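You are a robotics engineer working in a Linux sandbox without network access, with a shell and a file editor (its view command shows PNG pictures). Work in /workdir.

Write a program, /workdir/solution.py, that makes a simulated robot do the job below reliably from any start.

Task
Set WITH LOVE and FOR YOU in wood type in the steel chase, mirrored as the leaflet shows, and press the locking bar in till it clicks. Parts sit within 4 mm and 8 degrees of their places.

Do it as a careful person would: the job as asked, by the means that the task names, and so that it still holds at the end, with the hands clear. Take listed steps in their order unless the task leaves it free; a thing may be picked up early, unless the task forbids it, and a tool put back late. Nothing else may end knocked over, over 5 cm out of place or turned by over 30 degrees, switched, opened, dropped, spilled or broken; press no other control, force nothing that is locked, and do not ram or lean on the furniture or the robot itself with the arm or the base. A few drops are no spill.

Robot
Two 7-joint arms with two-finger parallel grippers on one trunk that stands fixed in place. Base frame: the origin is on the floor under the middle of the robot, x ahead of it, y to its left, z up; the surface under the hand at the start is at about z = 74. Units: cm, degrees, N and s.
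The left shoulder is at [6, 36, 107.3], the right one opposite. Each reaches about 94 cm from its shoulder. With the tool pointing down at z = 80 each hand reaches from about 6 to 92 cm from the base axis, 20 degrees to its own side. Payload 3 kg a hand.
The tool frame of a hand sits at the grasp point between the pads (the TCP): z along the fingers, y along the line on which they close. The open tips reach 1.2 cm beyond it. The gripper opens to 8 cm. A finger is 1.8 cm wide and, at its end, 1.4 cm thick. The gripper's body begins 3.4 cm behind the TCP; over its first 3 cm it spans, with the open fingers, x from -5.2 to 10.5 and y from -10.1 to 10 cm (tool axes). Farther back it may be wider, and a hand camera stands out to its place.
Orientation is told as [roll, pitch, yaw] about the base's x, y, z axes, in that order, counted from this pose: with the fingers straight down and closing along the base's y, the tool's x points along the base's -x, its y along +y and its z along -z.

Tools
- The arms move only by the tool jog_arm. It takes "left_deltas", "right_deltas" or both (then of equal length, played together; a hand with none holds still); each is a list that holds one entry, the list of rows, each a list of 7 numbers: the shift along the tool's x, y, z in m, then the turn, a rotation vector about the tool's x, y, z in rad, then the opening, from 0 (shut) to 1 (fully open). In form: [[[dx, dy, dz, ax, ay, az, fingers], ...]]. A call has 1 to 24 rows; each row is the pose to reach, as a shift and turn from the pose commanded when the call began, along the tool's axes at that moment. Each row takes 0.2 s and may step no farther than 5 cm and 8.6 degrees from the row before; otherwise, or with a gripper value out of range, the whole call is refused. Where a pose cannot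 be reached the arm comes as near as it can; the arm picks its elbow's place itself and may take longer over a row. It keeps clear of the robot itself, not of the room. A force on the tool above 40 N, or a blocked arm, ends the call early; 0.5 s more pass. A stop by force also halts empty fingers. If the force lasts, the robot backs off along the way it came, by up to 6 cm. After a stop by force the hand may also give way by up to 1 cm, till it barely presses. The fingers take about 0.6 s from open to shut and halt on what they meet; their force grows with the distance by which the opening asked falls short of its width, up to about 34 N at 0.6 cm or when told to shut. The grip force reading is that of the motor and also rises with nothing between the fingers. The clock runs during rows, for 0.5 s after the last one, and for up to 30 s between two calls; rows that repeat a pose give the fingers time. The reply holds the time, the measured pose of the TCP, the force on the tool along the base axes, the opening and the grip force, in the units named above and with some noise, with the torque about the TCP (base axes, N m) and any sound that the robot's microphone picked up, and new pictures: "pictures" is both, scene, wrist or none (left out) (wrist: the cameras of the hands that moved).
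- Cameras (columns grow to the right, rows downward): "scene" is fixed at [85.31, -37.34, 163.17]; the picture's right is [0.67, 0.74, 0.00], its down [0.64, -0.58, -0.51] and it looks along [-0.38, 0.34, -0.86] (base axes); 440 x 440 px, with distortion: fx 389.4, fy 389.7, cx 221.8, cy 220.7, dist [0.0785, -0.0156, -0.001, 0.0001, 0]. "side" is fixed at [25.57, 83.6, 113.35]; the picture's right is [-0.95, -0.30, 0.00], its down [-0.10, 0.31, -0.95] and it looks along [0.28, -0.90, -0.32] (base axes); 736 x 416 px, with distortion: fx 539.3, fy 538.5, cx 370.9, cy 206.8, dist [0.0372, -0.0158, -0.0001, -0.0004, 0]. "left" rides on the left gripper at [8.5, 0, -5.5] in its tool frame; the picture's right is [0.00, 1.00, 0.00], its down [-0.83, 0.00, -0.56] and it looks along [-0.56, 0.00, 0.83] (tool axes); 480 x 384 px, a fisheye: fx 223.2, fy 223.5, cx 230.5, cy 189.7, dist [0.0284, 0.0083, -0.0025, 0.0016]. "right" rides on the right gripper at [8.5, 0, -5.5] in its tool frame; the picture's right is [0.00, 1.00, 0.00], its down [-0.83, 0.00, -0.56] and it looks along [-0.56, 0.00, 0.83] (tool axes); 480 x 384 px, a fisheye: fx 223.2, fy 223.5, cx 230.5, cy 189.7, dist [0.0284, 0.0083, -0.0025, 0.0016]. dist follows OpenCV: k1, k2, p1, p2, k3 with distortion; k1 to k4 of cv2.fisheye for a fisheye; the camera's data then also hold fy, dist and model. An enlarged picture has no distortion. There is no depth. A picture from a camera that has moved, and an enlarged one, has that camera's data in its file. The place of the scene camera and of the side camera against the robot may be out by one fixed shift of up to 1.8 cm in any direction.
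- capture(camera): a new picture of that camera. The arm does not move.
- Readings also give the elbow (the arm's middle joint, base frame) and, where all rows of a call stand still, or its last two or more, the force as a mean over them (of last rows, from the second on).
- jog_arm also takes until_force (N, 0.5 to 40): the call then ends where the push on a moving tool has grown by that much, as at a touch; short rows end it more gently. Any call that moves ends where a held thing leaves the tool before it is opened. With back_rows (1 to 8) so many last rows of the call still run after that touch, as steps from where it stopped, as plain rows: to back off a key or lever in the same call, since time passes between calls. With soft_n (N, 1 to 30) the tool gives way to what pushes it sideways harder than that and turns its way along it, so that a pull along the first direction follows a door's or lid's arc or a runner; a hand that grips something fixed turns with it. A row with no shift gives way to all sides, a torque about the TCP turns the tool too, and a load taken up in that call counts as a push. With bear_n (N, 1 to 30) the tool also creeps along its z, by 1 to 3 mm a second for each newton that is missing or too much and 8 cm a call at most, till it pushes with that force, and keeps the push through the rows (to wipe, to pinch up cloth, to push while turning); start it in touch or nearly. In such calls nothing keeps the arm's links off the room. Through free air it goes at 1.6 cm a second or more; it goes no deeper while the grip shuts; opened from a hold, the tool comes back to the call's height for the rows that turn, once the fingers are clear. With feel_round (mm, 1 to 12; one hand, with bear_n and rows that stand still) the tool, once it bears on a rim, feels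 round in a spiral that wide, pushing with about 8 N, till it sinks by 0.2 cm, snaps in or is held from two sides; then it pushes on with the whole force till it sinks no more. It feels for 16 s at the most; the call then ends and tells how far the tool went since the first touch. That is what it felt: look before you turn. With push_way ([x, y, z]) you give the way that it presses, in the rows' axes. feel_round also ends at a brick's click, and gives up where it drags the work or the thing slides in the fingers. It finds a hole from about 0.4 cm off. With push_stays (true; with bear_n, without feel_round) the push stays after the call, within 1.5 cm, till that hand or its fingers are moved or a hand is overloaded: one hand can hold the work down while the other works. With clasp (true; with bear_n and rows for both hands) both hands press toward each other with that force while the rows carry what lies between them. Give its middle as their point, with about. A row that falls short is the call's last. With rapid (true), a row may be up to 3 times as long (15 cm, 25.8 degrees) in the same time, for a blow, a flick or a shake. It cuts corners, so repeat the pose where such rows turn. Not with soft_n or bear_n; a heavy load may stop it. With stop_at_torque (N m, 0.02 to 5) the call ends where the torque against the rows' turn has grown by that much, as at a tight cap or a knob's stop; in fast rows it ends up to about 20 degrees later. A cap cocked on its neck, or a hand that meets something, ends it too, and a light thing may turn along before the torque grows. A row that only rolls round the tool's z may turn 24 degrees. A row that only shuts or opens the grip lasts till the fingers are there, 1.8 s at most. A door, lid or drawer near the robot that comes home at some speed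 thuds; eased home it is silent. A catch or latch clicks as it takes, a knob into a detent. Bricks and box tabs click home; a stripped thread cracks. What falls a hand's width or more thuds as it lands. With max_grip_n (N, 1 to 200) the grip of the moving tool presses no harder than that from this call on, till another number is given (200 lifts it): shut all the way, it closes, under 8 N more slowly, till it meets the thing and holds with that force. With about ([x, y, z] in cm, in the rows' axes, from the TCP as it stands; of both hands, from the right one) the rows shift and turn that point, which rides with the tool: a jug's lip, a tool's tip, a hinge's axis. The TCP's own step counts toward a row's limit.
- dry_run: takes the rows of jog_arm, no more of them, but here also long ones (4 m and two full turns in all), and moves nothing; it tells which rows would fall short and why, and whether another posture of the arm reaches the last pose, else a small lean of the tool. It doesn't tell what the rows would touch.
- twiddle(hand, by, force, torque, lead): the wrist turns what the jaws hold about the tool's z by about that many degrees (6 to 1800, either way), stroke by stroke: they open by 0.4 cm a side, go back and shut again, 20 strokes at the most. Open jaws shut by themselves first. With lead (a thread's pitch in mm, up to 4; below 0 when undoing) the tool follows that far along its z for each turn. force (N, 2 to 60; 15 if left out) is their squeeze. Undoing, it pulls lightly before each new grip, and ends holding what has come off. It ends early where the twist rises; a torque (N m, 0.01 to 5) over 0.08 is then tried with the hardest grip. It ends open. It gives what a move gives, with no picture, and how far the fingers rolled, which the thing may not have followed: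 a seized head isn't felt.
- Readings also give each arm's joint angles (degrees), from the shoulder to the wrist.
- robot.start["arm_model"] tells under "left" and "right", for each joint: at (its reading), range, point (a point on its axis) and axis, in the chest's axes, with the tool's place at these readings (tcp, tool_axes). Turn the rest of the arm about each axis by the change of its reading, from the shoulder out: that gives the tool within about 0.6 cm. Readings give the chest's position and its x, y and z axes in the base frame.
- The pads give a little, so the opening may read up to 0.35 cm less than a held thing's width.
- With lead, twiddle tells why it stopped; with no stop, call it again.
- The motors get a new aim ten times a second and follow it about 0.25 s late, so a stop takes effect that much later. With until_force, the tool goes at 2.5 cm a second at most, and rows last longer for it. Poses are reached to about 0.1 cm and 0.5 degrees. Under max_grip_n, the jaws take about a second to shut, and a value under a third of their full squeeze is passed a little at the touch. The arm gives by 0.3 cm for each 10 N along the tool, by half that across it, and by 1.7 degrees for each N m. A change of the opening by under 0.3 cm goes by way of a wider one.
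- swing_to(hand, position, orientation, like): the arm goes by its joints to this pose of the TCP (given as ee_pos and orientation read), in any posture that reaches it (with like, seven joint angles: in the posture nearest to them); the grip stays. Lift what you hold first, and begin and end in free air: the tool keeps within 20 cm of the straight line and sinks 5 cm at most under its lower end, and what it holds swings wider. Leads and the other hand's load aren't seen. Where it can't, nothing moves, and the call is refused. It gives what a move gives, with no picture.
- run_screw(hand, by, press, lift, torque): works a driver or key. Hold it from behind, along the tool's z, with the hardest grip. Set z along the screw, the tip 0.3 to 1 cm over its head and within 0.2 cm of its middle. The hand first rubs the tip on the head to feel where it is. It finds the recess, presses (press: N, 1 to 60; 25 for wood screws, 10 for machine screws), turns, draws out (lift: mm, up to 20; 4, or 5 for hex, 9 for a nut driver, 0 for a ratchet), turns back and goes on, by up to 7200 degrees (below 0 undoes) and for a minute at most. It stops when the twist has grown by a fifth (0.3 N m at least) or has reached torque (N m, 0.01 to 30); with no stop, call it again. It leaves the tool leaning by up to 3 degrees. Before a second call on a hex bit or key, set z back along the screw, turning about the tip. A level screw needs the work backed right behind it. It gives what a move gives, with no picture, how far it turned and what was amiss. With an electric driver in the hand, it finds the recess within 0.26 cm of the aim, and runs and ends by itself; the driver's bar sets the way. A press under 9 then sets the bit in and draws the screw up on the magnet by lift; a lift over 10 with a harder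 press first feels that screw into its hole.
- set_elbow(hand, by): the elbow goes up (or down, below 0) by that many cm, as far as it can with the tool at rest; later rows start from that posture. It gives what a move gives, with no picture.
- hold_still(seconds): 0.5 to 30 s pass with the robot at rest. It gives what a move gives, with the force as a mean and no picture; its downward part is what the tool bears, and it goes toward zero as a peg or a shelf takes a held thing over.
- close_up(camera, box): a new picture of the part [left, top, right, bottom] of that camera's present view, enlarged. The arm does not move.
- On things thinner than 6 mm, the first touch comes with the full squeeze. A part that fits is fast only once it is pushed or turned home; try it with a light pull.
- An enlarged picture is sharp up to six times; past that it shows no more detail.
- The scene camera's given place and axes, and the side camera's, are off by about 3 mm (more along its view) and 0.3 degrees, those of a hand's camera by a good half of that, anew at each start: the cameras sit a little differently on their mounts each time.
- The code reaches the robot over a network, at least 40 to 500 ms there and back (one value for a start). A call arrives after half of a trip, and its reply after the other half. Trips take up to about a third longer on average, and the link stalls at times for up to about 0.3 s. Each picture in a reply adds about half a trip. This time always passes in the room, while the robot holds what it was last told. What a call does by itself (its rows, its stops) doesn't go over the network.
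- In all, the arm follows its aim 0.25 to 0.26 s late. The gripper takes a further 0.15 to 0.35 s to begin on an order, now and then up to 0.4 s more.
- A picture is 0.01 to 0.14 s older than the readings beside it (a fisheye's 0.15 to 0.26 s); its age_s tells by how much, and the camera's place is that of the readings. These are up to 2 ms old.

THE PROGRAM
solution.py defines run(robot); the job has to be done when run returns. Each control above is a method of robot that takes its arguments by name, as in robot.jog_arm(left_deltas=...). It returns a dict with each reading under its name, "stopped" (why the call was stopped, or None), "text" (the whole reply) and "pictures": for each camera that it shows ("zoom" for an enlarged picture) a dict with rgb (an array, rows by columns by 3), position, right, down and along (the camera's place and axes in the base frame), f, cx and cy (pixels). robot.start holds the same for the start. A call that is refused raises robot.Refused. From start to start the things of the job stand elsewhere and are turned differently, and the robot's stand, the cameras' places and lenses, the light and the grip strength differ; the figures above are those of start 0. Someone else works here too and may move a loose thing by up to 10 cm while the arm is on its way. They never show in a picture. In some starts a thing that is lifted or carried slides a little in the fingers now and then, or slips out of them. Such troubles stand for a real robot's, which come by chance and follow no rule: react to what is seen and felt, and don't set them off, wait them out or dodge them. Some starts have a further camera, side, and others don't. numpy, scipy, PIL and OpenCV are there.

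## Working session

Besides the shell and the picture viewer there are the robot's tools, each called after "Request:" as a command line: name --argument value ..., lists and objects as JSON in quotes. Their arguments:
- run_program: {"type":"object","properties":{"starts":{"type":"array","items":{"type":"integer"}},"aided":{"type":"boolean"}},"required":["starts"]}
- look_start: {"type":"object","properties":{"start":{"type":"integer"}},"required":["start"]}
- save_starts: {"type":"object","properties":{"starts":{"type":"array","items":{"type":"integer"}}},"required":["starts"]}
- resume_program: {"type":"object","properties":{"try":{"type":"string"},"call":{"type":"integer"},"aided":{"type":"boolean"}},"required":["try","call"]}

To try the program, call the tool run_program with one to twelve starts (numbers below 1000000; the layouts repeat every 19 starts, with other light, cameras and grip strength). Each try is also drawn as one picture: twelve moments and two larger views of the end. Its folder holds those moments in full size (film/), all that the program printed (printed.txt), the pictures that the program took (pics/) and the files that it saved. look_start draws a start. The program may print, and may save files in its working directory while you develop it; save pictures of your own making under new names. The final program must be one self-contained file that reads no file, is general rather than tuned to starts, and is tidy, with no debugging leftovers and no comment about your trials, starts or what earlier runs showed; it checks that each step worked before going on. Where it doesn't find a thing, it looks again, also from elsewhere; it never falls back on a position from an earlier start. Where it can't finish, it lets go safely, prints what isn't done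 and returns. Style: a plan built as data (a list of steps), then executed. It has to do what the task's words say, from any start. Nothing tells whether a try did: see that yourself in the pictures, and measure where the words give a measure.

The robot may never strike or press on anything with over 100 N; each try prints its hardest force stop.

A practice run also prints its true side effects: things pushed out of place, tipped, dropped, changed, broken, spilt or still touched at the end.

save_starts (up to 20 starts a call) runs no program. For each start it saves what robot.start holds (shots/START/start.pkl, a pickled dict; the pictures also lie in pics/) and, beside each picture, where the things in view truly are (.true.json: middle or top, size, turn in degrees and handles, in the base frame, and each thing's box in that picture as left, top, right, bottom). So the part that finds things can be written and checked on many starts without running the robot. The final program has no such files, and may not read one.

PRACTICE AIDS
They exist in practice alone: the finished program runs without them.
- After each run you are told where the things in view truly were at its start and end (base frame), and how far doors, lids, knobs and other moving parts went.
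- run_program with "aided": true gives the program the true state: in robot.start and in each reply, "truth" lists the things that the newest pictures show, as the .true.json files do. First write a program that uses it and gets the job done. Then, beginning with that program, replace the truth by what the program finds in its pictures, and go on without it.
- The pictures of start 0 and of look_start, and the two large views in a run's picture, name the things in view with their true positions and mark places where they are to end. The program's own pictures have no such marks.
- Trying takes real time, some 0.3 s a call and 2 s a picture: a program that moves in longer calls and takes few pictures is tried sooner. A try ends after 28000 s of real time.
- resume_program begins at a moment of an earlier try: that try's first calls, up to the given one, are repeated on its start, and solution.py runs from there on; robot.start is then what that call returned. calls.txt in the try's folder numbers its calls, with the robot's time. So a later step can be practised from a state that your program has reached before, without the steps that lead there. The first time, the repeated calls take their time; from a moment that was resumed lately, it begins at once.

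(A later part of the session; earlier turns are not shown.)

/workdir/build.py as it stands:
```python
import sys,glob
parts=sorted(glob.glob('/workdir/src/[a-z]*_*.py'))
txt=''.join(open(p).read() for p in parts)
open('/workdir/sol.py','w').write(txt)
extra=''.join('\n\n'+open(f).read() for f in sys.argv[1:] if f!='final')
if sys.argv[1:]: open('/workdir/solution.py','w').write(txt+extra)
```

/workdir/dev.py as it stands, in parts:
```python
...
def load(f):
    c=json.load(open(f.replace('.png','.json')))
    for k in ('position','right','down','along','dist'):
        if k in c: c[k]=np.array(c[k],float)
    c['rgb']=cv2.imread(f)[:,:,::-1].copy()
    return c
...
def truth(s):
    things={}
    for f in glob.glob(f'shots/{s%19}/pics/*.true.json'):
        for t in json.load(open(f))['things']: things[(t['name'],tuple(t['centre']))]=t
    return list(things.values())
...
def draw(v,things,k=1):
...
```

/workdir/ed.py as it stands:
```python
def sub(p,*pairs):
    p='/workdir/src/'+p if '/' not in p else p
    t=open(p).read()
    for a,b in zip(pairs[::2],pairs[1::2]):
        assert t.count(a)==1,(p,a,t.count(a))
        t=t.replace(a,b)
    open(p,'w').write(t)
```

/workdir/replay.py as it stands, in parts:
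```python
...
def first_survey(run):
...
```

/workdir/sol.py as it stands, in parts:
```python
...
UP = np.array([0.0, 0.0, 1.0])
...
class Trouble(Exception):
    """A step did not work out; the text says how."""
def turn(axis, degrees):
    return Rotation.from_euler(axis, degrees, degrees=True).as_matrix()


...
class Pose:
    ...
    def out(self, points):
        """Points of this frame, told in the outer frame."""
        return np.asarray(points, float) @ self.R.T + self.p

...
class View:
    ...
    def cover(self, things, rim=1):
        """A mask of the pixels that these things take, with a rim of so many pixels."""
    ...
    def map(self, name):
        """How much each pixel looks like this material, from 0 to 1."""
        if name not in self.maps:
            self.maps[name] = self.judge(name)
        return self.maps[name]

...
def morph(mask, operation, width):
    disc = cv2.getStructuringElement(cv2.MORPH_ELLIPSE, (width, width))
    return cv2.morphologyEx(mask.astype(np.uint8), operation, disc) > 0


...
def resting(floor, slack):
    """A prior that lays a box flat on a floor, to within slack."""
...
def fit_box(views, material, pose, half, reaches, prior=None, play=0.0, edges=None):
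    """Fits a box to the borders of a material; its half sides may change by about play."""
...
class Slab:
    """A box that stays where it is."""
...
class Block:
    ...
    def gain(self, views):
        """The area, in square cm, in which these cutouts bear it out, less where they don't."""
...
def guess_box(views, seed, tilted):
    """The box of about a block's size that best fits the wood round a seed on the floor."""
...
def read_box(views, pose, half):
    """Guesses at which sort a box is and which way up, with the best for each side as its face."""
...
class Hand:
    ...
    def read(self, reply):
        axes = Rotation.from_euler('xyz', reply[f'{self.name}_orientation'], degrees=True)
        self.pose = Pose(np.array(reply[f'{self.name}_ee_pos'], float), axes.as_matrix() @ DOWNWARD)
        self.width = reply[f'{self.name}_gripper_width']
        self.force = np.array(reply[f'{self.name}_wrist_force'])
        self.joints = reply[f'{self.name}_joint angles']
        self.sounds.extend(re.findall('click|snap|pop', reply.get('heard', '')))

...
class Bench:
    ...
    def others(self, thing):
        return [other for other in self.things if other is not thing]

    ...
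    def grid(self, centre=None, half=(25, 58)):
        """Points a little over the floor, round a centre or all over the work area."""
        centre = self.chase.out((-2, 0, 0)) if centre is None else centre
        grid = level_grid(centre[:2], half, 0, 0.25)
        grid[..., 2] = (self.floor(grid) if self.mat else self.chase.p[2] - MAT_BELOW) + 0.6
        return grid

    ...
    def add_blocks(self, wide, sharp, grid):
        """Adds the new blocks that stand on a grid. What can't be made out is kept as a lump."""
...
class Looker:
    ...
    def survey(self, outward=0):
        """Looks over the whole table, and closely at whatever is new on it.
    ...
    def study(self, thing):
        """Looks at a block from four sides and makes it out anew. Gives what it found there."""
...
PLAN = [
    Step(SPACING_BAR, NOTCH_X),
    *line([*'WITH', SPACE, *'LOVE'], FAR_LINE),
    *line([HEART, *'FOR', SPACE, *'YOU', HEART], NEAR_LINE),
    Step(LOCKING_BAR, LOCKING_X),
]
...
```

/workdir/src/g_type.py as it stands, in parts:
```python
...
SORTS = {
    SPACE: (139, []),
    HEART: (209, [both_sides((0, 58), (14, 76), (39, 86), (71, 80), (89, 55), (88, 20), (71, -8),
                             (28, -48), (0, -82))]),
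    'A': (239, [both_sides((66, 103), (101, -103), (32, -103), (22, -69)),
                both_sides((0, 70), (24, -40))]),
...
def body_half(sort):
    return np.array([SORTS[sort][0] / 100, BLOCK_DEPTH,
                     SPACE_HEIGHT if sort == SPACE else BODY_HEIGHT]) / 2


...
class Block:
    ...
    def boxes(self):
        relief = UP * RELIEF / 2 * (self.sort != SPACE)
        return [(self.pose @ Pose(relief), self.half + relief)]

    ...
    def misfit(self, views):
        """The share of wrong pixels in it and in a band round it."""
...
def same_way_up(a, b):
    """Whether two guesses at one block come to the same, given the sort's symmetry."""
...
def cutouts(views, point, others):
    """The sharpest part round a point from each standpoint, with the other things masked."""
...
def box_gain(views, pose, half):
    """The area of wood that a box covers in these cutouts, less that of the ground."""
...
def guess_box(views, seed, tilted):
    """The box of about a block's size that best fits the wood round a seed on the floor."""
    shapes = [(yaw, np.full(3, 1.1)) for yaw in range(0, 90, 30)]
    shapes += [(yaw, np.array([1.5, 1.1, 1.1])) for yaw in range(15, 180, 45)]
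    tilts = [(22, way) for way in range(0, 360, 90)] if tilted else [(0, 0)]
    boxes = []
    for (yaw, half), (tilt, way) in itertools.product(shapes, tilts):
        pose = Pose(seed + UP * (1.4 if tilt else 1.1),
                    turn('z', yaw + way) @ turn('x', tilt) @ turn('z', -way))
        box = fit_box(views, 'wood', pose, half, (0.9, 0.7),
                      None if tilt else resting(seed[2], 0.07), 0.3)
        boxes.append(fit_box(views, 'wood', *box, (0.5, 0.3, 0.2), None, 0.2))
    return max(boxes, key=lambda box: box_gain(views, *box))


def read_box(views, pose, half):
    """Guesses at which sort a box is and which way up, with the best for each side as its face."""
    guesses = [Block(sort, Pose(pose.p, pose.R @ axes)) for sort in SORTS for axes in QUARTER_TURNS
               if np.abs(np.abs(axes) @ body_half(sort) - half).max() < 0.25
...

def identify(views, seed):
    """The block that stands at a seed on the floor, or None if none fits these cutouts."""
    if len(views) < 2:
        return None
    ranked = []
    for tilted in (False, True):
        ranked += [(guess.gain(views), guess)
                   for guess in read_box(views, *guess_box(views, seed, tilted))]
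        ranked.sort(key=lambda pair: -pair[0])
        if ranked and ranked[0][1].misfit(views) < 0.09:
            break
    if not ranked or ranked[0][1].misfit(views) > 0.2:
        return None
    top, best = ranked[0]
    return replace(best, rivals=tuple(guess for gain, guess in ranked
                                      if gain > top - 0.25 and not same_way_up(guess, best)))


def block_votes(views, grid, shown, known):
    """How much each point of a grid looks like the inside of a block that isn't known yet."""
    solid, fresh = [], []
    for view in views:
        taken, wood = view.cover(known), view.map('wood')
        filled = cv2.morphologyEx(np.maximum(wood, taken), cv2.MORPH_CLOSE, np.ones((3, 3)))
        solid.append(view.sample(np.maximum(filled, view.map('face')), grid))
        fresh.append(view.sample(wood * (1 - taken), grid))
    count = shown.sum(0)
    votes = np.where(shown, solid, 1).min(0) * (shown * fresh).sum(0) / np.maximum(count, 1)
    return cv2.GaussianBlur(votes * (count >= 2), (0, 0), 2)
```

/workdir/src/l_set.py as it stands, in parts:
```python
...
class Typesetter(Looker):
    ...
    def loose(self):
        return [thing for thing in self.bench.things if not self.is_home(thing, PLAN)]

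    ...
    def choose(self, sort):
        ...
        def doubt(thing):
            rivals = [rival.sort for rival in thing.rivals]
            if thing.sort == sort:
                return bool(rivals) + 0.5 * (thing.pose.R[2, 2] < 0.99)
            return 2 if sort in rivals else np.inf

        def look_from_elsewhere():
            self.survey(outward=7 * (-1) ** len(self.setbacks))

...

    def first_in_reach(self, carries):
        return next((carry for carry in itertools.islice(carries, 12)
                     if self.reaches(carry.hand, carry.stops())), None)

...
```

View /workdir/w/a.png

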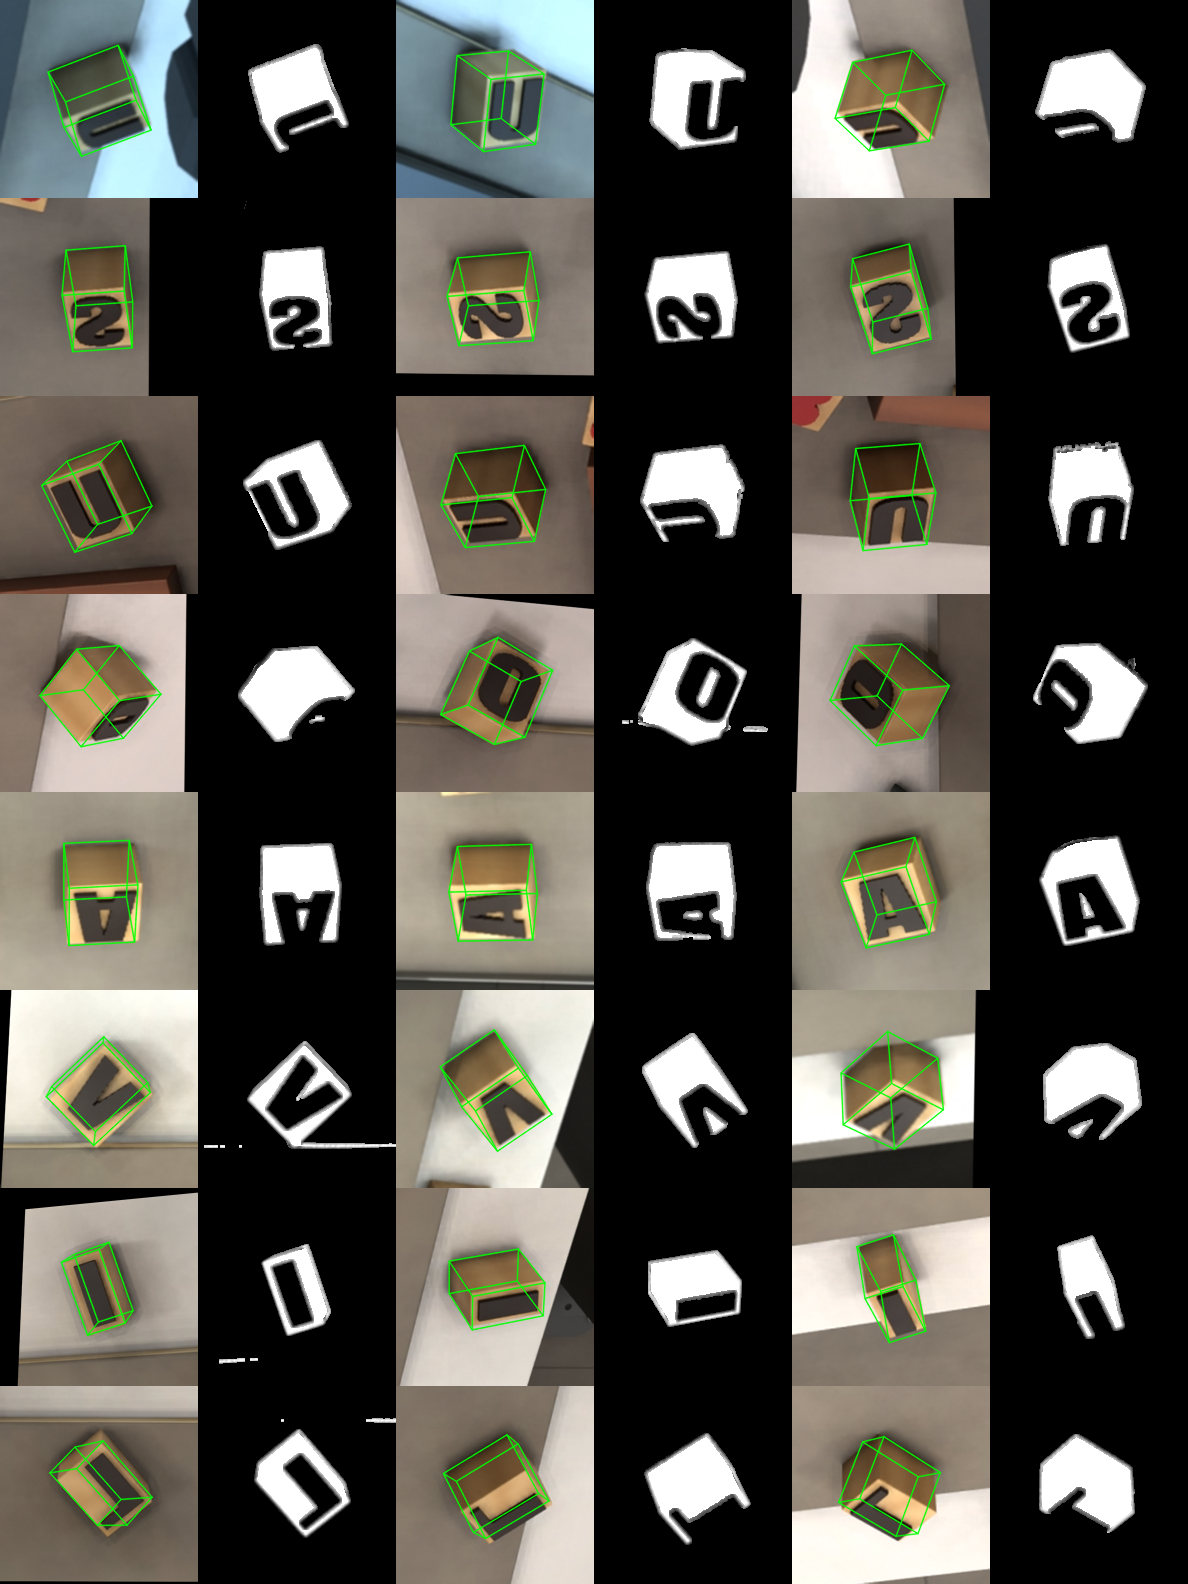

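```bash
cd /workdir; cat > w/e.py <<'EOF'
from ed import sub
sub('g_type.py', '''        boxes.append(fit_box(views, 'wood', *box, (0.5, 0.3, 0.2), None, 0.2))
    return max(boxes, key=lambda box: box_gain(views, *box))
''', '''        boxes.append(fit_box(views, 'wood', *box, (0.5, 0.3, 0.2), None, 0.2))
    pose, half = max(boxes, key=lambda box: box_gain(views, *box))
    for growth in np.vstack([np.eye(3), -np.eye(3)]) / 2:  # a side may have caught on the ink
        boxes.append(fit_box(views, 'wood', pose @ Pose(growth), half + np.abs(growth),
                             (0.7, 0.5, 0.3, 0.2), None, 0.3))
    return max(boxes, key=lambda box: box_gain(views, *box))
''')
EOF
PYTHONPATH=. python3 w/e.py; python3 build.py
cat > t91.py <<'EOF'
from replay import *
import time,collections,pickle
need=collections.Counter([s.sort for s in PLAN]+['A','S'])
for run in sys.argv[1:]:
    try:
        b,wide,sharp=first_survey(run)
    except Exception as e:
        print(run,'ERR',repr(e)); continue
    t=time.time(); b.add_blocks(wide,sharp,b.grid()); t=time.time()-t
    B=[x for x in b.things if x.sort in SORTS]
    sure=[x for x in B if not x.rivals and x.pose.R[2,2]>=0.99]
    got=collections.Counter(x.sort for x in sure)
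    M={x:round(float(x.misfit(cutouts(sharp,x.pose.p,b.others(x)))),3) for x in sure}
    bad=[]
    for tr in truth(int(run.split('start')[1])):
        nm=tr['name'].split(); 
        if nm[-1]!='block': continue
        sort=nm[1].upper() if nm[0]=='letter' else nm[0]
        x=min(b.things,key=lambda x:np.linalg.norm(x.pose.p-tr['centre'])); d=np.linalg.norm(x.pose.p-tr['centre'])
        if d<1.5 and x in sure and (x.sort!=sort or d>0.4): bad.append((sort,x.sort,M[x]))
    print(run,int(run.split('start')[1])%19,f'{t:.0f}s','blocks',len(B),'lumps',len(b.lumps),'sure',len(sure),'SURPLUS' if got-need else '',dict(got-need) or '','BAD' if bad else '',bad or '','over .125:',[(x.sort,m) for x,m in M.items() if m>0.125],flush=True)
EOF
R=($(cd runs; ls -d 03[2345]_*)); N=${#R[@]}; (OMP_NUM_THREADS=1 timeout 560 python3 t91.py ${R[@]:0:N/2} > w/s1.txt 2>&1 & OMP_NUM_THREADS=1 timeout 560 python3 t91.py ${R[@]:N/2} > w/s2.txt 2>&1; wait); cat w/s1.txt w/s2.txt
```

```text
032_start331 8 8s blocks 20 lumps 0 sure 16     over .125: [('heart', 0.129)]
032_start332 9 11s blocks 20 lumps 0 sure 15     over .125: [('O', 0.126)]
032_start333 10 11s blocks 20 lumps 0 sure 17     over .125: [('O', 0.141), ('Y', 0.141), ('E', 0.178), ('O', 0.144), ('U', 0.179), ('H', 0.147), ('W', 0.129), ('heart', 0.165)]
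032_start334 11 9s blocks 20 lumps 0 sure 18     over .125: []
032_start335 12 11s blocks 20 lumps 0 sure 17     over .125: [('E', 0.201)]
032_start336 13 7s blocks 20 lumps 0 sure 19     over .125: []
032_start337 14 9s blocks 20 lumps 0 sure 17     over .125: [('W', 0.133)]
032_start338 15 8s blocks 20 lumps 0 sure 18     over .125: []
032_start339 16 9s blocks 20 lumps 0 sure 19     over .125: []
032_start340 17 9s blocks 19 lumps 1 sure 18     over .125: [('space', 0.231)]
032_start342 0 9s blocks 19 lumps 1 sure 14     over .125: []
032_start346 4 8s blocks 19 lumps 1 sure 16     over .125: [('O', 0.141), ('heart', 0.142)]
033_start341 18 8s blocks 20 lumps 0 sure 19     over .125: [('E', 0.13)]
033_start343 1 6s blocks 20 lumps 0 sure 19     over .125: []
033_start344 2 7s blocks 20 lumps 0 sure 16     over .125: [('I', 0.138)]
033_start345 3 7s blocks 20 lumps 0 sure 18     over .125: []
033_start347 5 11s blocks 19 lumps 1 sure 18     over .125: [('space', 0.227)]
033_start348 6 8s blocks 20 lumps 0 sure 15     over .125: [('S', 0.175), ('V', 0.148), ('F', 0.151), ('I', 0.143), ('L', 0.182)]
033_start349 7 10s blocks 19 lumps 1 sure 13     over .125: [('R', 0.141)]
033_start350 8 10s blocks 19 lumps 1 sure 14     over .125: [('I', 0.145)]
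033_start358 16 8s blocks 20 lumps 0 sure 18     over .125: []
033_start361 0 12s blocks 20 lumps 0 sure 15     over .125: [('O', 0.133), ('W', 0.126), ('O', 0.16), ('O', 0.162), ('R', 0.191), ('space', 0.153), ('heart', 0.133)]
033_start365 4 9s blocks 20 lumps 0 sure 16     over .125: []
033_start384 4 9s blocks 20 lumps 0 sure 16     over .125: []
034_start370 9 7s blocks 20 lumps 0 sure 16 SURPLUS {'S': 1} BAD [('R', 'S', 0.149)] over .125: [('S', 0.149)]
034_start376 15 7s blocks 20 lumps 0 sure 18     over .125: [('O', 0.165)]
034_start377 16 10s blocks 20 lumps 0 sure 19     over .125: [('S', 0.133), ('I', 0.146)]
034_start403 4 10s blocks 19 lumps 1 sure 16     over .125: [('heart', 0.132)]
035_start410 11 8s blocks 20 lumps 0 sure 19     over .125: []
035_start411 12 10s blocks 20 lumps 0 sure 17     over .125: [('E', 0.157), ('O', 0.173), ('space', 0.24)]
035_start412 13 9s blocks 20 lumps 0 sure 17     over .125: [('S', 0.142)]
035_start413 14 8s blocks 20 lumps 0 sure 18     over .125: [('F', 0.128), ('O', 0.182)]
035_start414 15 7s blocks 20 lumps 0 sure 18     over .125: []
035_start415 16 7s blocks 20 lumps 0 sure 19     over .125: []
035_start416 17 8s blocks 18 lumps 2 sure 17     over .125: []
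035_start417 18 8s blocks 20 lumps 0 sure 19 SURPLUS {'S': 1}   over .125: [('S', 0.159), ('Y', 0.136)]
035_start418 0 9s blocks 19 lumps 1 sure 14     over .125: [('E', 0.166)]
035_start419 1 7s blocks 20 lumps 0 sure 19     over .125: []
035_start420 2 7s blocks 20 lumps 0 sure 15     over .125: [('I', 0.147)]
035_start421 3 7s blocks 20 lumps 0 sure 18     over .125: []
```

```bash
cd /workdir; cat > t93.py <<'EOF'
from replay import *
import sol
ims=[]
for a in sys.argv[1:]:
    run,sort=a.split(':')
    b,wide,sharp=first_survey(run)
    old=sol.identify
    def ident(views,seed):
        r=old(views,seed)
        if r and r.sort==sort and r.misfit(views)>0.13:
            print(run,'seed',seed)
            for tilted in (False,True):
                box=guess_box(views,seed,tilted); print(' box',box[0].p,box[1],box[0].R[2])
                print('   ',[(g.sort,round(float(g.gain(views)),1),round(float(g.misfit(views)),3)) for g in read_box(views,*box)])
                row=[np.hstack([draw(v,[Slab(*box)],1),np.dstack([v.map('wood'),v.map('face'),v.map('wood')]).__mul__(v.usable[...,None]*255).astype(np.uint8)]) for v in views[:4]]
                while len(row)<4: row.append(row[0]*0)
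                ims.append(np.hstack(row))
            print('  again',[(g.sort,round(float(g.gain(views)),1),round(float(g.misfit(views)),3)) for g in read_box(views,r.pose,r.half)])
        return r
    sol.identify=ident
    b.add_blocks(wide,sharp,b.grid()); sol.identify=old
cv2.imwrite('w/a.png',np.vstack(ims))
EOF
OMP_NUM_THREADS=1 python3 t93.py 035_start417:S 034_start370:S 033_start348:V
```

```text
035_start417 seed [61.79  3.02 74.9 ]
 box [62.1   2.84 75.69] [1.31 0.95 0.85] [-0.04 -0.11  0.99]
    [('L', 16.2, 0.202), ('F', 17.0, 0.183), ('E', 17.1, 0.17), ('space', 15.0, 0.277), ('space', 15.0, 0.277), ('S', 17.7, 0.161), ('F', 13.3, 0.314)]
 box [62.11  2.84 75.7 ] [1.31 0.94 0.87] [-0.04 -0.09  1.  ]
    [('L', 16.2, 0.202), ('F', 17.0, 0.182), ('E', 17.0, 0.172), ('space', 15.0, 0.277), ('space', 15.0, 0.277), ('S', 17.7, 0.16), ('F', 13.3, 0.312)]
  again [('S', 17.7, 0.16), ('R', 18.1, 0.137), ('E', 17.3, 0.166), ('R', 17.9, 0.141), ('E', 17.0, 0.173), ('O', 18.1, 0.139), ('L', 13.2, 0.313), ('L', 10.5, 0.385), ('L', 9.2, 0.411), ('L', 7.9, 0.463), ('L', 6.5, 0.484)]
034_start370 seed [36.56 20.72 74.9 ]
 box [36.45 20.18 75.73] [0.98 1.28 0.95] [-0.18 -0.02  0.98]
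    [('F', 8.7, 0.242), ('L', 8.2, 0.263), ('E', 9.7, 0.198), ('T', 7.7, 0.279), ('S', 10.8, 0.15), ('T', 7.2, 0.29), ('E', 4.6, 0.413), ('L', 4.0, 0.424), ('L', 1.4, 0.505)]
 box [36.5  20.19 75.64] [1.04 1.28 0.73] [-0.29 -0.01  0.96]
    [('space', 6.1, 0.391), ('space', 6.1, 0.391), ('I', 4.7, 0.429), ('I', 5.0, 0.417), ('L', 5.4, 0.384), ('F', 5.2, 0.396), ('I', 3.8, 0.474), ('I', 3.0, 0.473)]
  again [('R', 12.3, 0.071), ('S', 10.8, 0.149), ('V', 10.7, 0.151), ('U', 11.2, 0.116), ('R', 11.3, 0.111), ('O', 10.9, 0.128), ('S', 4.4, 0.403), ('L', 4.1, 0.424), ('L', 1.8, 0.553), ('L', 1.4, 0.507), ('L', 0.8, 0.571)]
033_start348 seed [ 48.31 -15.46  74.9 ]
 box [ 47.8  -15.09  75.99] [1.26 1.19 1.03] [-0.01 -0.01  1.  ]
    [('V', 11.0, 0.146), ('A', 10.8, 0.13), ('U', 10.1, 0.163), ('O', 9.9, 0.175), ('R', 9.7, 0.186), ('V', 9.2, 0.22), ('heart', 7.6, 0.401), ('A', 7.2, 0.365), ('L', 5.3, 0.455), ('heart', 3.1, 0.514), ('L', 3.9, 0.463)]
 box [ 47.83 -15.11  76.03] [1.2  1.24 1.03] [ 0.01 -0.03  1.  ]
    [('V', 11.2, 0.144), ('A', 10.9, 0.129), ('U', 10.1, 0.163), ('O', 9.9, 0.173), ('R', 9.7, 0.187), ('Y', 9.2, 0.256), ('A', 7.3, 0.365), ('heart', 7.5, 0.403), ('L', 5.5, 0.461), ('heart', 3.2, 0.516), ('L', 4.0, 0.461)]
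  again [('V', 11.1, 0.143), ('A', 10.8, 0.129), ('U', 10.1, 0.161), ('O', 9.9, 0.174), ('R', 9.8, 0.184), ('Y', 9.2, 0.255), ('A', 7.3, 0.365), ('heart', 7.6, 0.401), ('heart', 5.3, 0.464), ('heart', 3.2, 0.516), ('L', 4.0, 0.461)]
033_start348 seed [ 28.56 -20.46  74.  ]
 box [ 28.44 -20.24  75.19] [1.23 1.05 1.07] [-0.04  0.03  1.  ]
    [('Y', 8.8, 0.194), ('V', 8.9, 0.156), ('T', 8.0, 0.249), ('S', 7.5, 0.235), ('E', 7.6, 0.258), ('F', 7.3, 0.288), ('L', 5.5, 0.368), ('S', 5.3, 0.389), ('T', 5.1, 0.423), ('L', 4.4, 0.423), ('T', 2.2, 0.518)]
 box [ 28.48 -20.25  75.21] [1.11 1.21 1.01] [0.03 0.02 1.  ]
    [('Y', 9.0, 0.192), ('V', 9.1, 0.157), ('T', 8.1, 0.247), ('F', 7.4, 0.281), ('S', 7.7, 0.232), ('R', 7.4, 0.218), ('F', 5.9, 0.377), ('heart', 5.4, 0.381), ('Y', 5.3, 0.421), ('L', 4.5, 0.429), ('T', 2.2, 0.52)]
  again [('V', 9.0, 0.158), ('Y', 8.7, 0.194), ('T', 8.1, 0.248), ('S', 7.7, 0.233), ('F', 7.4, 0.285), ('R', 6.9, 0.223), ('L', 5.8, 0.366), ('heart', 5.3, 0.376), ('Y', 5.0, 0.427), ('L', 4.3, 0.435), ('T', 2.2, 0.521)]
```

View /workdir/w/a.png

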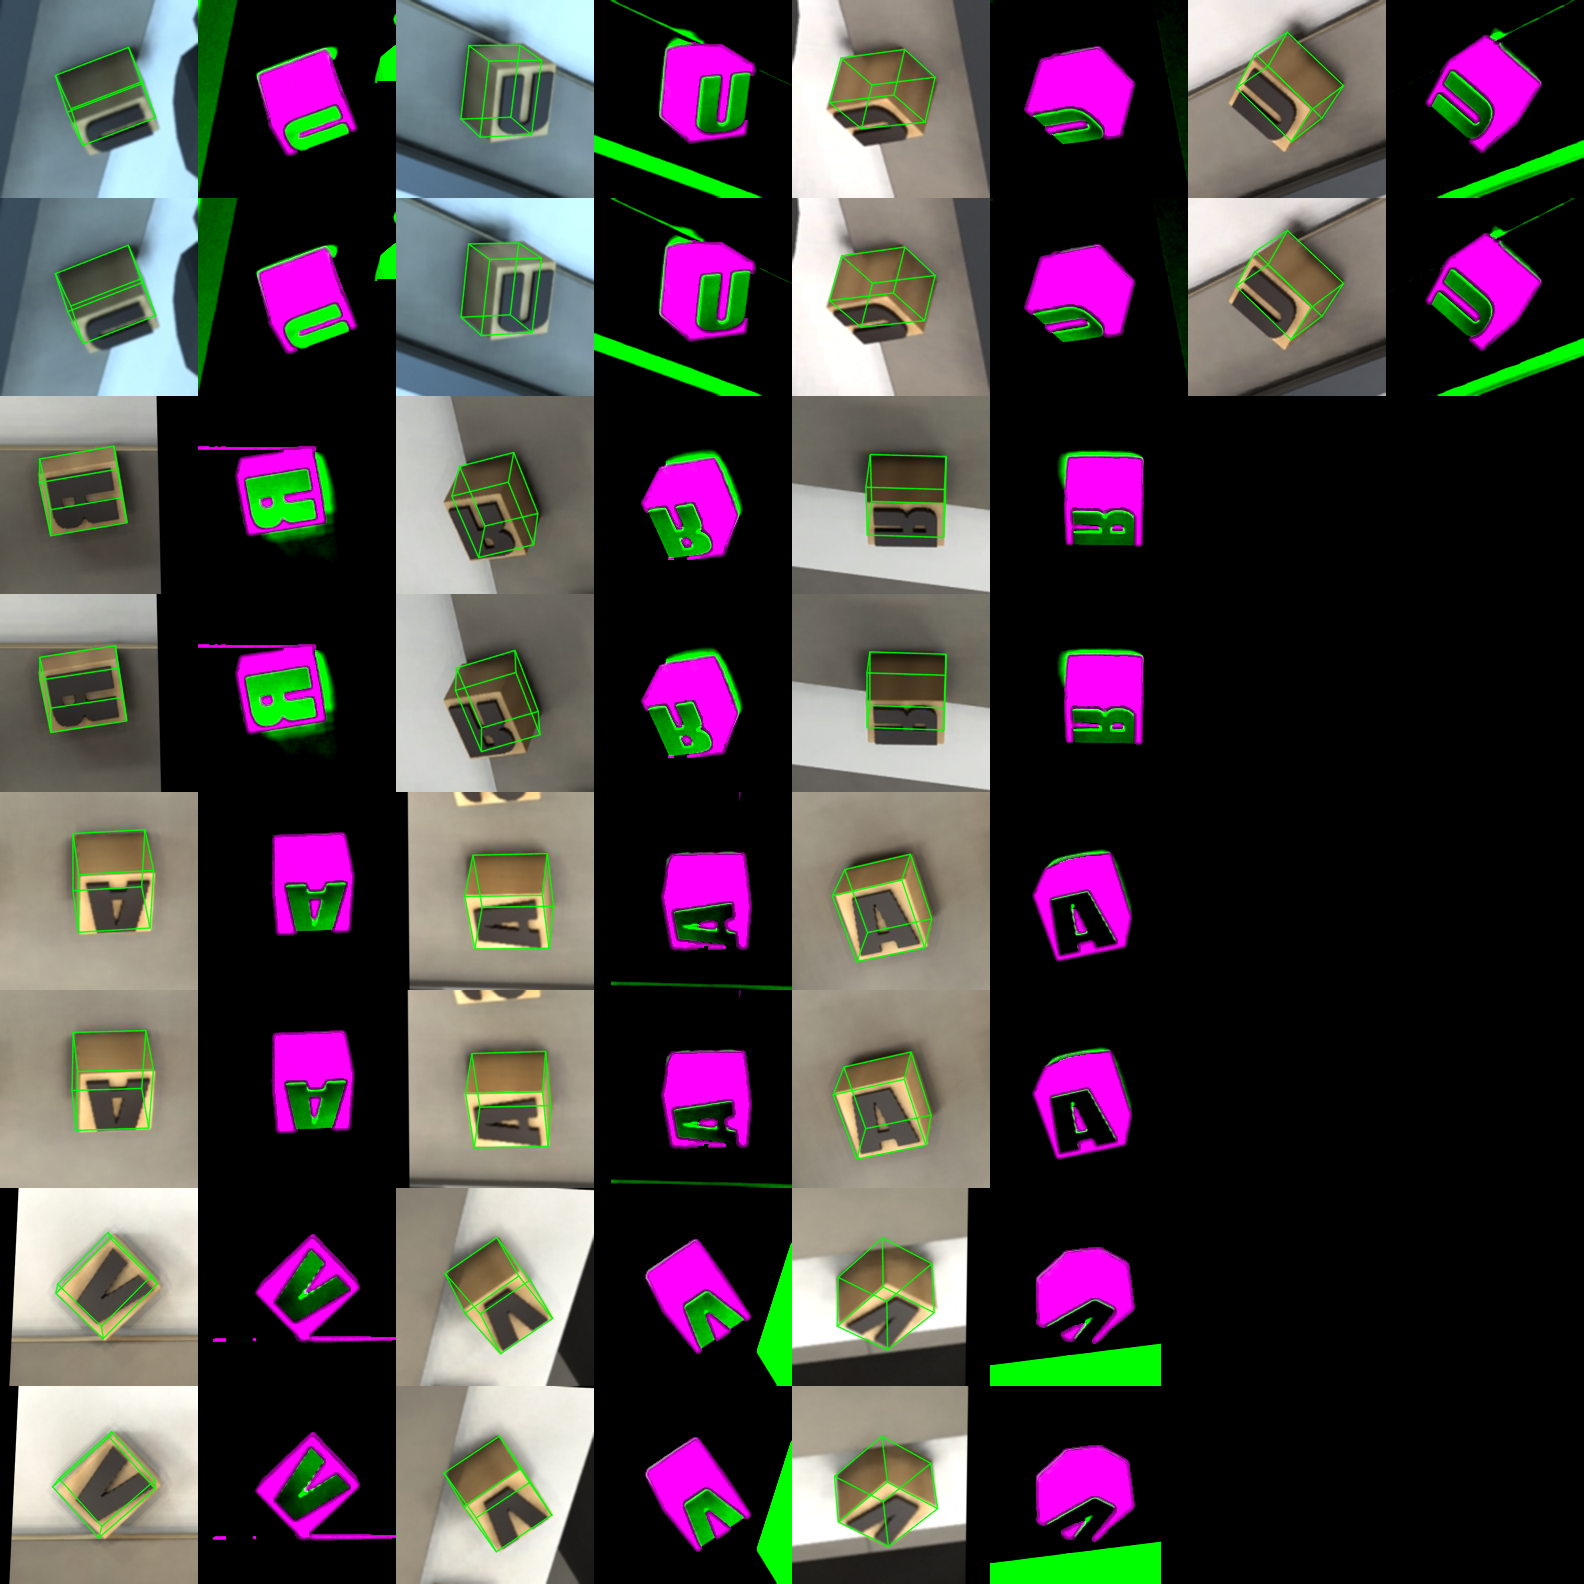

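```bash
cd /workdir; cat > w/e.py <<'EOF'
from ed import sub
s=open('src/g_type.py').read()
a=s.index('def identify(views, seed):'); b=s.index('def block_votes')
sub('g_type.py', s[a:b], '''def weigh_guesses(views, box):
    """Guesses at a box, each with its gain. The best serves as a better box in its turn."""
    gains, best = {}, None
    for _ in range(3):
        gains |= {guess: guess.gain(views) for guess in read_box(views, *box)}
        was, best = best, max(gains, key=gains.get, default=None)
        if not best or was and same_way_up(was, best):
            break
        box = best.pose, best.half
    return gains


def identify(views, seed):
    """The block that stands at a seed on the floor, or None if none fits these cutouts."""
    if len(views) < 2:
        return None
    gains = {}
    for tilted in (False, True):
        gains |= weigh_guesses(views, guess_box(views, seed, tilted))
        best = max(gains, key=gains.get, default=None)
        if best and best.misfit(views) < 0.09:
            break
    if not best or best.misfit(views) > 0.2:
        return None
    rivals = [guess for guess, gain in gains.items() if gain > gains[best] - 0.25]
    return replace(best, rivals=tuple(rival for rival in rivals if not same_way_up(rival, best)))


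''')
s=open('src/l_set.py').read()
a=s.index('        def look_from_elsewhere():'); b=s.index('    def first_in_reach')
sub('l_set.py', s[a:b], '''        def is_found():
            return any(doubt(thing) < np.inf for thing in self.loose())

        def blocks_like_it():
            blocks = [thing for thing in self.loose() if {sort, thing.sort} <= SORTS.keys()]
            return sorted(blocks, key=lambda block: abs(block.half[0] - body_half(sort)[0]))

        bench = self.bench
        if not is_found():
            self.survey(outward=7 * (-1) ** len(self.setbacks))
        for block in blocks_like_it():
            if not is_found() and not block.is_studied and block in bench.things:
                self.study(block)
        if is_found():
            return min(self.loose(), key=doubt)
        for block in blocks_like_it():
            if not block.upright:
                return block
        bench.lumps += blocks_like_it()  # the next survey makes them all out anew
        bench.things = [thing for thing in bench.things if thing not in bench.lumps]
        raise Trouble(f'no {sort} was found')

''')
EOF
PYTHONPATH=. python3 w/e.py; python3 build.py
R=($(cd runs; ls -d 03[2345]_*)); N=${#R[@]}; (OMP_NUM_THREADS=1 timeout 560 python3 t91.py ${R[@]:0:N/2} > w/s1.txt 2>&1 & OMP_NUM_THREADS=1 timeout 560 python3 t91.py ${R[@]:N/2} > w/s2.txt 2>&1; wait); cat w/s1.txt w/s2.txt
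```

```text
032_start331 8 11s blocks 20 lumps 0 sure 16     over .125: [('heart', 0.129)]
032_start332 9 12s blocks 20 lumps 0 sure 15     over .125: [('O', 0.126)]
032_start333 10 14s blocks 20 lumps 0 sure 17     over .125: [('O', 0.141), ('Y', 0.141), ('E', 0.178), ('O', 0.144), ('U', 0.179), ('H', 0.148), ('W', 0.128), ('heart', 0.166)]
032_start334 11 12s blocks 20 lumps 0 sure 18     over .125: []
032_start335 12 15s blocks 20 lumps 0 sure 16     over .125: [('E', 0.2)]
032_start336 13 10s blocks 20 lumps 0 sure 19     over .125: []
032_start337 14 12s blocks 20 lumps 0 sure 17     over .125: [('W', 0.132)]
032_start338 15 10s blocks 20 lumps 0 sure 18     over .125: []
032_start339 16 11s blocks 20 lumps 0 sure 19     over .125: []
032_start340 17 12s blocks 19 lumps 1 sure 18     over .125: [('space', 0.231)]
032_start342 0 13s blocks 19 lumps 1 sure 14   BAD [('L', 'space', 0.197)] over .125: [('space', 0.197)]
032_start346 4 13s blocks 19 lumps 1 sure 16     over .125: [('O', 0.141), ('heart', 0.142)]
033_start341 18 11s blocks 20 lumps 0 sure 19     over .125: [('E', 0.131)]
033_start343 1 9s blocks 20 lumps 0 sure 19     over .125: []
033_start344 2 10s blocks 20 lumps 0 sure 16     over .125: [('I', 0.138)]
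033_start345 3 9s blocks 20 lumps 0 sure 18     over .125: []
033_start347 5 15s blocks 19 lumps 1 sure 18     over .125: [('space', 0.233)]
033_start348 6 12s blocks 20 lumps 0 sure 15     over .125: [('S', 0.175), ('V', 0.148), ('F', 0.151), ('I', 0.143), ('L', 0.182)]
033_start349 7 13s blocks 19 lumps 1 sure 13     over .125: [('R', 0.138)]
033_start350 8 14s blocks 19 lumps 1 sure 14     over .125: [('I', 0.145)]
033_start358 16 9s blocks 20 lumps 0 sure 19     over .125: []
033_start361 0 13s blocks 20 lumps 0 sure 15     over .125: [('O', 0.133), ('W', 0.126), ('O', 0.16), ('O', 0.162), ('R', 0.191), ('space', 0.153), ('heart', 0.133)]
033_start365 4 13s blocks 20 lumps 0 sure 16     over .125: []
033_start384 4 11s blocks 20 lumps 0 sure 16     over .125: []
034_start370 9 9s blocks 20 lumps 0 sure 16     over .125: []
034_start376 15 10s blocks 20 lumps 0 sure 18     over .125: [('O', 0.166)]
034_start377 16 13s blocks 20 lumps 0 sure 18     over .125: [('S', 0.133), ('I', 0.146)]
034_start403 4 14s blocks 19 lumps 1 sure 16     over .125: [('heart', 0.132)]
035_start410 11 11s blocks 20 lumps 0 sure 19     over .125: []
035_start411 12 13s blocks 20 lumps 0 sure 17     over .125: [('E', 0.157), ('O', 0.172), ('I', 0.126), ('space', 0.24)]
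035_start412 13 13s blocks 20 lumps 0 sure 17     over .125: [('S', 0.142)]
035_start413 14 11s blocks 20 lumps 0 sure 18     over .125: [('F', 0.13), ('O', 0.182)]
035_start414 15 11s blocks 20 lumps 0 sure 18     over .125: []
035_start415 16 10s blocks 20 lumps 0 sure 19     over .125: []
035_start416 17 11s blocks 18 lumps 2 sure 17     over .125: []
035_start417 18 12s blocks 20 lumps 0 sure 18     over .125: [('Y', 0.136)]
035_start418 0 12s blocks 19 lumps 1 sure 14     over .125: [('E', 0.166)]
035_start419 1 9s blocks 20 lumps 0 sure 19     over .125: []
035_start420 2 9s blocks 20 lumps 0 sure 15     over .125: [('I', 0.147)]
035_start421 3 10s blocks 20 lumps 0 sure 18     over .125: []
```

```bash
cd /workdir; OMP_NUM_THREADS=1 python3 t93.py 032_start342:space 035_start411:space
```

```text
032_start342 seed [ 45.78 -15.45  74.9 ]
 box [ 45.74 -15.51  75.93] [1.29 0.63 0.95] [-0.  0.  1.]
    [('space', 11.0, 0.204), ('I', 10.8, 0.181), ('I', 6.0, 0.379)]
 box [ 45.59 -15.22  75.71] [1.27 0.93 0.79] [ 0.03 -0.05  1.  ]
    [('space', 10.9, 0.235), ('space', 10.9, 0.235), ('I', 10.3, 0.246), ('space', 10.8, 0.256), ('L', 9.3, 0.288), ('F', 9.3, 0.286)]
  again [('space', 11.5, 0.185), ('I', 11.0, 0.175), ('I', 7.1, 0.319)]
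```

View /workdir/w/a.png

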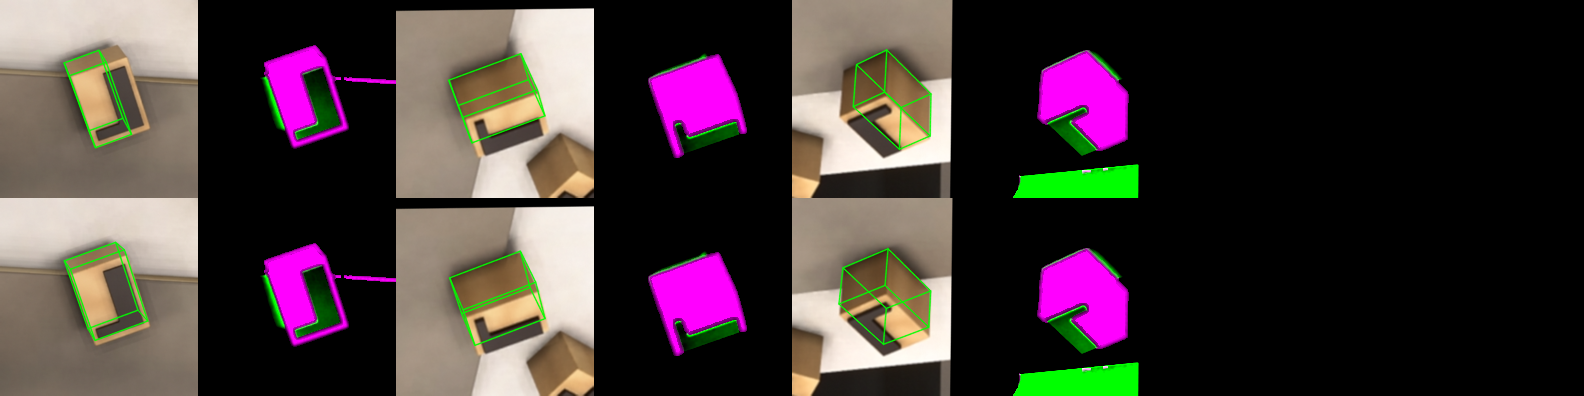

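```bash
cd /workdir; mkdir -p w/cases; cat > t94.py <<'EOF'
"""variants of identify on every seed of the first surveys"""
from replay import *
import sol,pickle,time
def gb(views, seed, tilted, material, grow):
    shapes = [(yaw, np.full(3, 1.1)) for yaw in range(0, 90, 30)]
    shapes += [(yaw, np.array([1.5, 1.1, 1.1])) for yaw in range(15, 180, 45)]
    tilts = [(22, way) for way in range(0, 360, 90)] if tilted else [(0, 0)]
    boxes = []
    for (yaw, half), (tilt, way) in itertools.product(shapes, tilts):
        pose = Pose(seed + UP * (1.4 if tilt else 1.1), turn('z', yaw + way) @ turn('x', tilt) @ turn('z', -way))
        box = fit_box(views, material, pose, half, (0.9, 0.7), None if tilt else resting(seed[2], 0.07), 0.3)
        boxes.append(fit_box(views, material, *box, (0.5, 0.3, 0.2), None, 0.2))
    def bg(box):
        if material=='wood': return box_gain(views,*box)
        return sum((2*v.map(material)-1)[(v.cover([Slab(*box)],0)>0)&v.usable].sum() for v in views)
    pose, half = first = max(boxes, key=bg)
    if not grow: return [first]
    for growth in np.vstack([np.eye(3), -np.eye(3)]) / 2:
        boxes.append(fit_box(views, material, pose @ Pose(growth), half + np.abs(growth), (0.7, 0.5, 0.3, 0.2), None, 0.3))
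    return [first,max(boxes, key=bg)]
for run in sys.argv[1:]:
    b,wide,sharp=first_survey(run); out=[]
    old=sol.identify
    def ident(views,seed):
        if len(views)<2: return None
        for v in views:
            v.maps['fill']=cv2.morphologyEx(v.map('wood').astype(np.float32),cv2.MORPH_CLOSE,cv2.getStructuringElement(cv2.MORPH_ELLIPSE,(75,75)),borderType=cv2.BORDER_REPLICATE)
            m=morph(v.map('wood')>0.5,cv2.MORPH_OPEN,3).astype(np.uint8); h=np.zeros(m.shape,np.float32)
            for c in cv2.findContours(m,cv2.RETR_EXTERNAL,cv2.CHAIN_APPROX_SIMPLE)[0]: cv2.fillConvexPoly(h,cv2.convexHull(c),1)
            v.maps['hull']=h
        rec={}; allg={}
        for mat,tilted in (('wood',0),('wood',1),('hull',0),('hull',1)):
            boxes=gb(views,seed,tilted,mat,mat=='wood')
            for k,box in enumerate(boxes):
                if k and box is boxes[0]: rec[mat,tilted,1]=rec[mat,tilted,0]; continue
                g=weigh_guesses(views,box); allg|=g
                x=max(g,key=g.get,default=None)
                rec[mat,tilted,k]=x and (x.sort,float(g[x]),float(x.misfit(views)),float(x.pose.R[2,2]))
        out.append((seed,rec))
        x=max(allg,key=allg.get,default=None)
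        return x if x and x.misfit(views)<0.2 else None
    sol.identify=ident
    b.add_blocks(wide,sharp,b.grid()); sol.identify=old
    pickle.dump(out,open(f'w/cases/{run}.pkl','wb')); print(run,flush=True)
EOF
sed -i "/v.maps\['fill'\]/d" t94.py
R=($(cd runs; ls -d 03[2345]_*)); N=${#R[@]}; (OMP_NUM_THREADS=1 python3 t94.py ${R[@]:0:N/2} > w/s1.txt 2>&1 & OMP_NUM_THREADS=1 python3 t94.py ${R[@]:N/2} > w/s2.txt 2>&1; wait); tail -n 2 w/s1.txt w/s2.txt
```

```text
Still running in the background as job /tmp/bash_jobs.1000/c2799bcf4c27 (pid 3947).
```

```bash
cd /workdir; cat > t95.py <<'EOF'
import pickle,glob
C=[(f[8:-4],s,r) for f in sorted(glob.glob('w/cases/*.pkl')) for s,r in pickle.load(open(f,'rb'))]
V={'wood':[('wood',0,0),('wood',1,0)],'grow':[('wood',0,1),('wood',1,1)],'hull':[('hull',0,0),('hull',1,0)],
 'hull0+wood':[('hull',0,0),('wood',0,0),('wood',1,0)],
 'hull+wood':[('hull',0,0),('wood',0,0),('hull',1,0),('wood',1,0)],'hull+grow':[('hull',0,0),('wood',0,1),('hull',1,0),('wood',1,1)]}
print(len(C))
for n,keys in V.items():
    wrong=[];lost=[];poor=[]
    for run,s,r in C:
        top=max(filter(None,r.values()),key=lambda x:x[1],default=None)
        if not top or top[2]>0.2: continue
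        best=None
        for k in keys:
            if r[k] and (not best or r[k][1]>best[1]): best=r[k]
            if best and best[2]<0.09: break
        if not best or best[2]>0.2: lost.append((run[-3:],top[0]))
        elif best[1]<top[1]-0.5: (wrong if best[0]!=top[0] else poor).append((run[-3:],top[0],best[0]))
    print(n,'wrong',wrong,'lost',lost,'poor',poor)
print('none',[(run[-3:],s.round(0).tolist()) for run,s,r in C if min((x[2] for x in r.values() if x),default=1)>0.2])
EOF
python3 t95.py
```

```text
821
wood wrong [('342', 'L', 'space'), ('417', 'W', 'V')] lost [('331', 'W'), ('347', 'H'), ('349', 'L'), ('416', 'W')] poor []
grow wrong [('342', 'L', 'space')] lost [('347', 'H'), ('349', 'L'), ('361', 'space'), ('384', 'E'), ('416', 'W')] poor []
hull wrong [('361', 'I', 'L')] lost [('361', 'space')] poor []
hull0+wood wrong [] lost [] poor []
hull+wood wrong [] lost [] poor []
hull+grow wrong [] lost [('361', 'space')] poor []
none [('340', [28.0, -0.0, 74.0]), ('340', [61.0, 3.0, 74.0]), ('340', [61.0, 3.0, 74.0]), ('342', [76.0, -2.0, 74.0]), ('346', [72.0, -3.0, 74.0]), ('347', [75.0, -35.0, 74.0]), ('349', [76.0, -1.0, 74.0]), ('349', [77.0, -2.0, 74.0]), ('349', [76.0, -1.0, 74.0]), ('350', [31.0, -16.0, 74.0]), ('350', [32.0, -15.0, 74.0]), ('350', [32.0, -16.0, 74.0]), ('350', [31.0, -16.0, 74.0]), ('365', [70.0, -3.0, 74.0]), ('403', [71.0, -2.0, 74.0]), ('411', [36.0, -2.0, 74.0]), ('416', [28.0, -0.0, 74.0]), ('416', [28.0, -0.0, 74.0]), ('418', [76.0, -1.0, 74.0]), ('418', [76.0, -2.0, 74.0]), ('418', [77.0, 0.0, 74.0]), ('418', [75.0, -0.0, 74.0]), ('418', [76.0, -2.0, 74.0])]
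```

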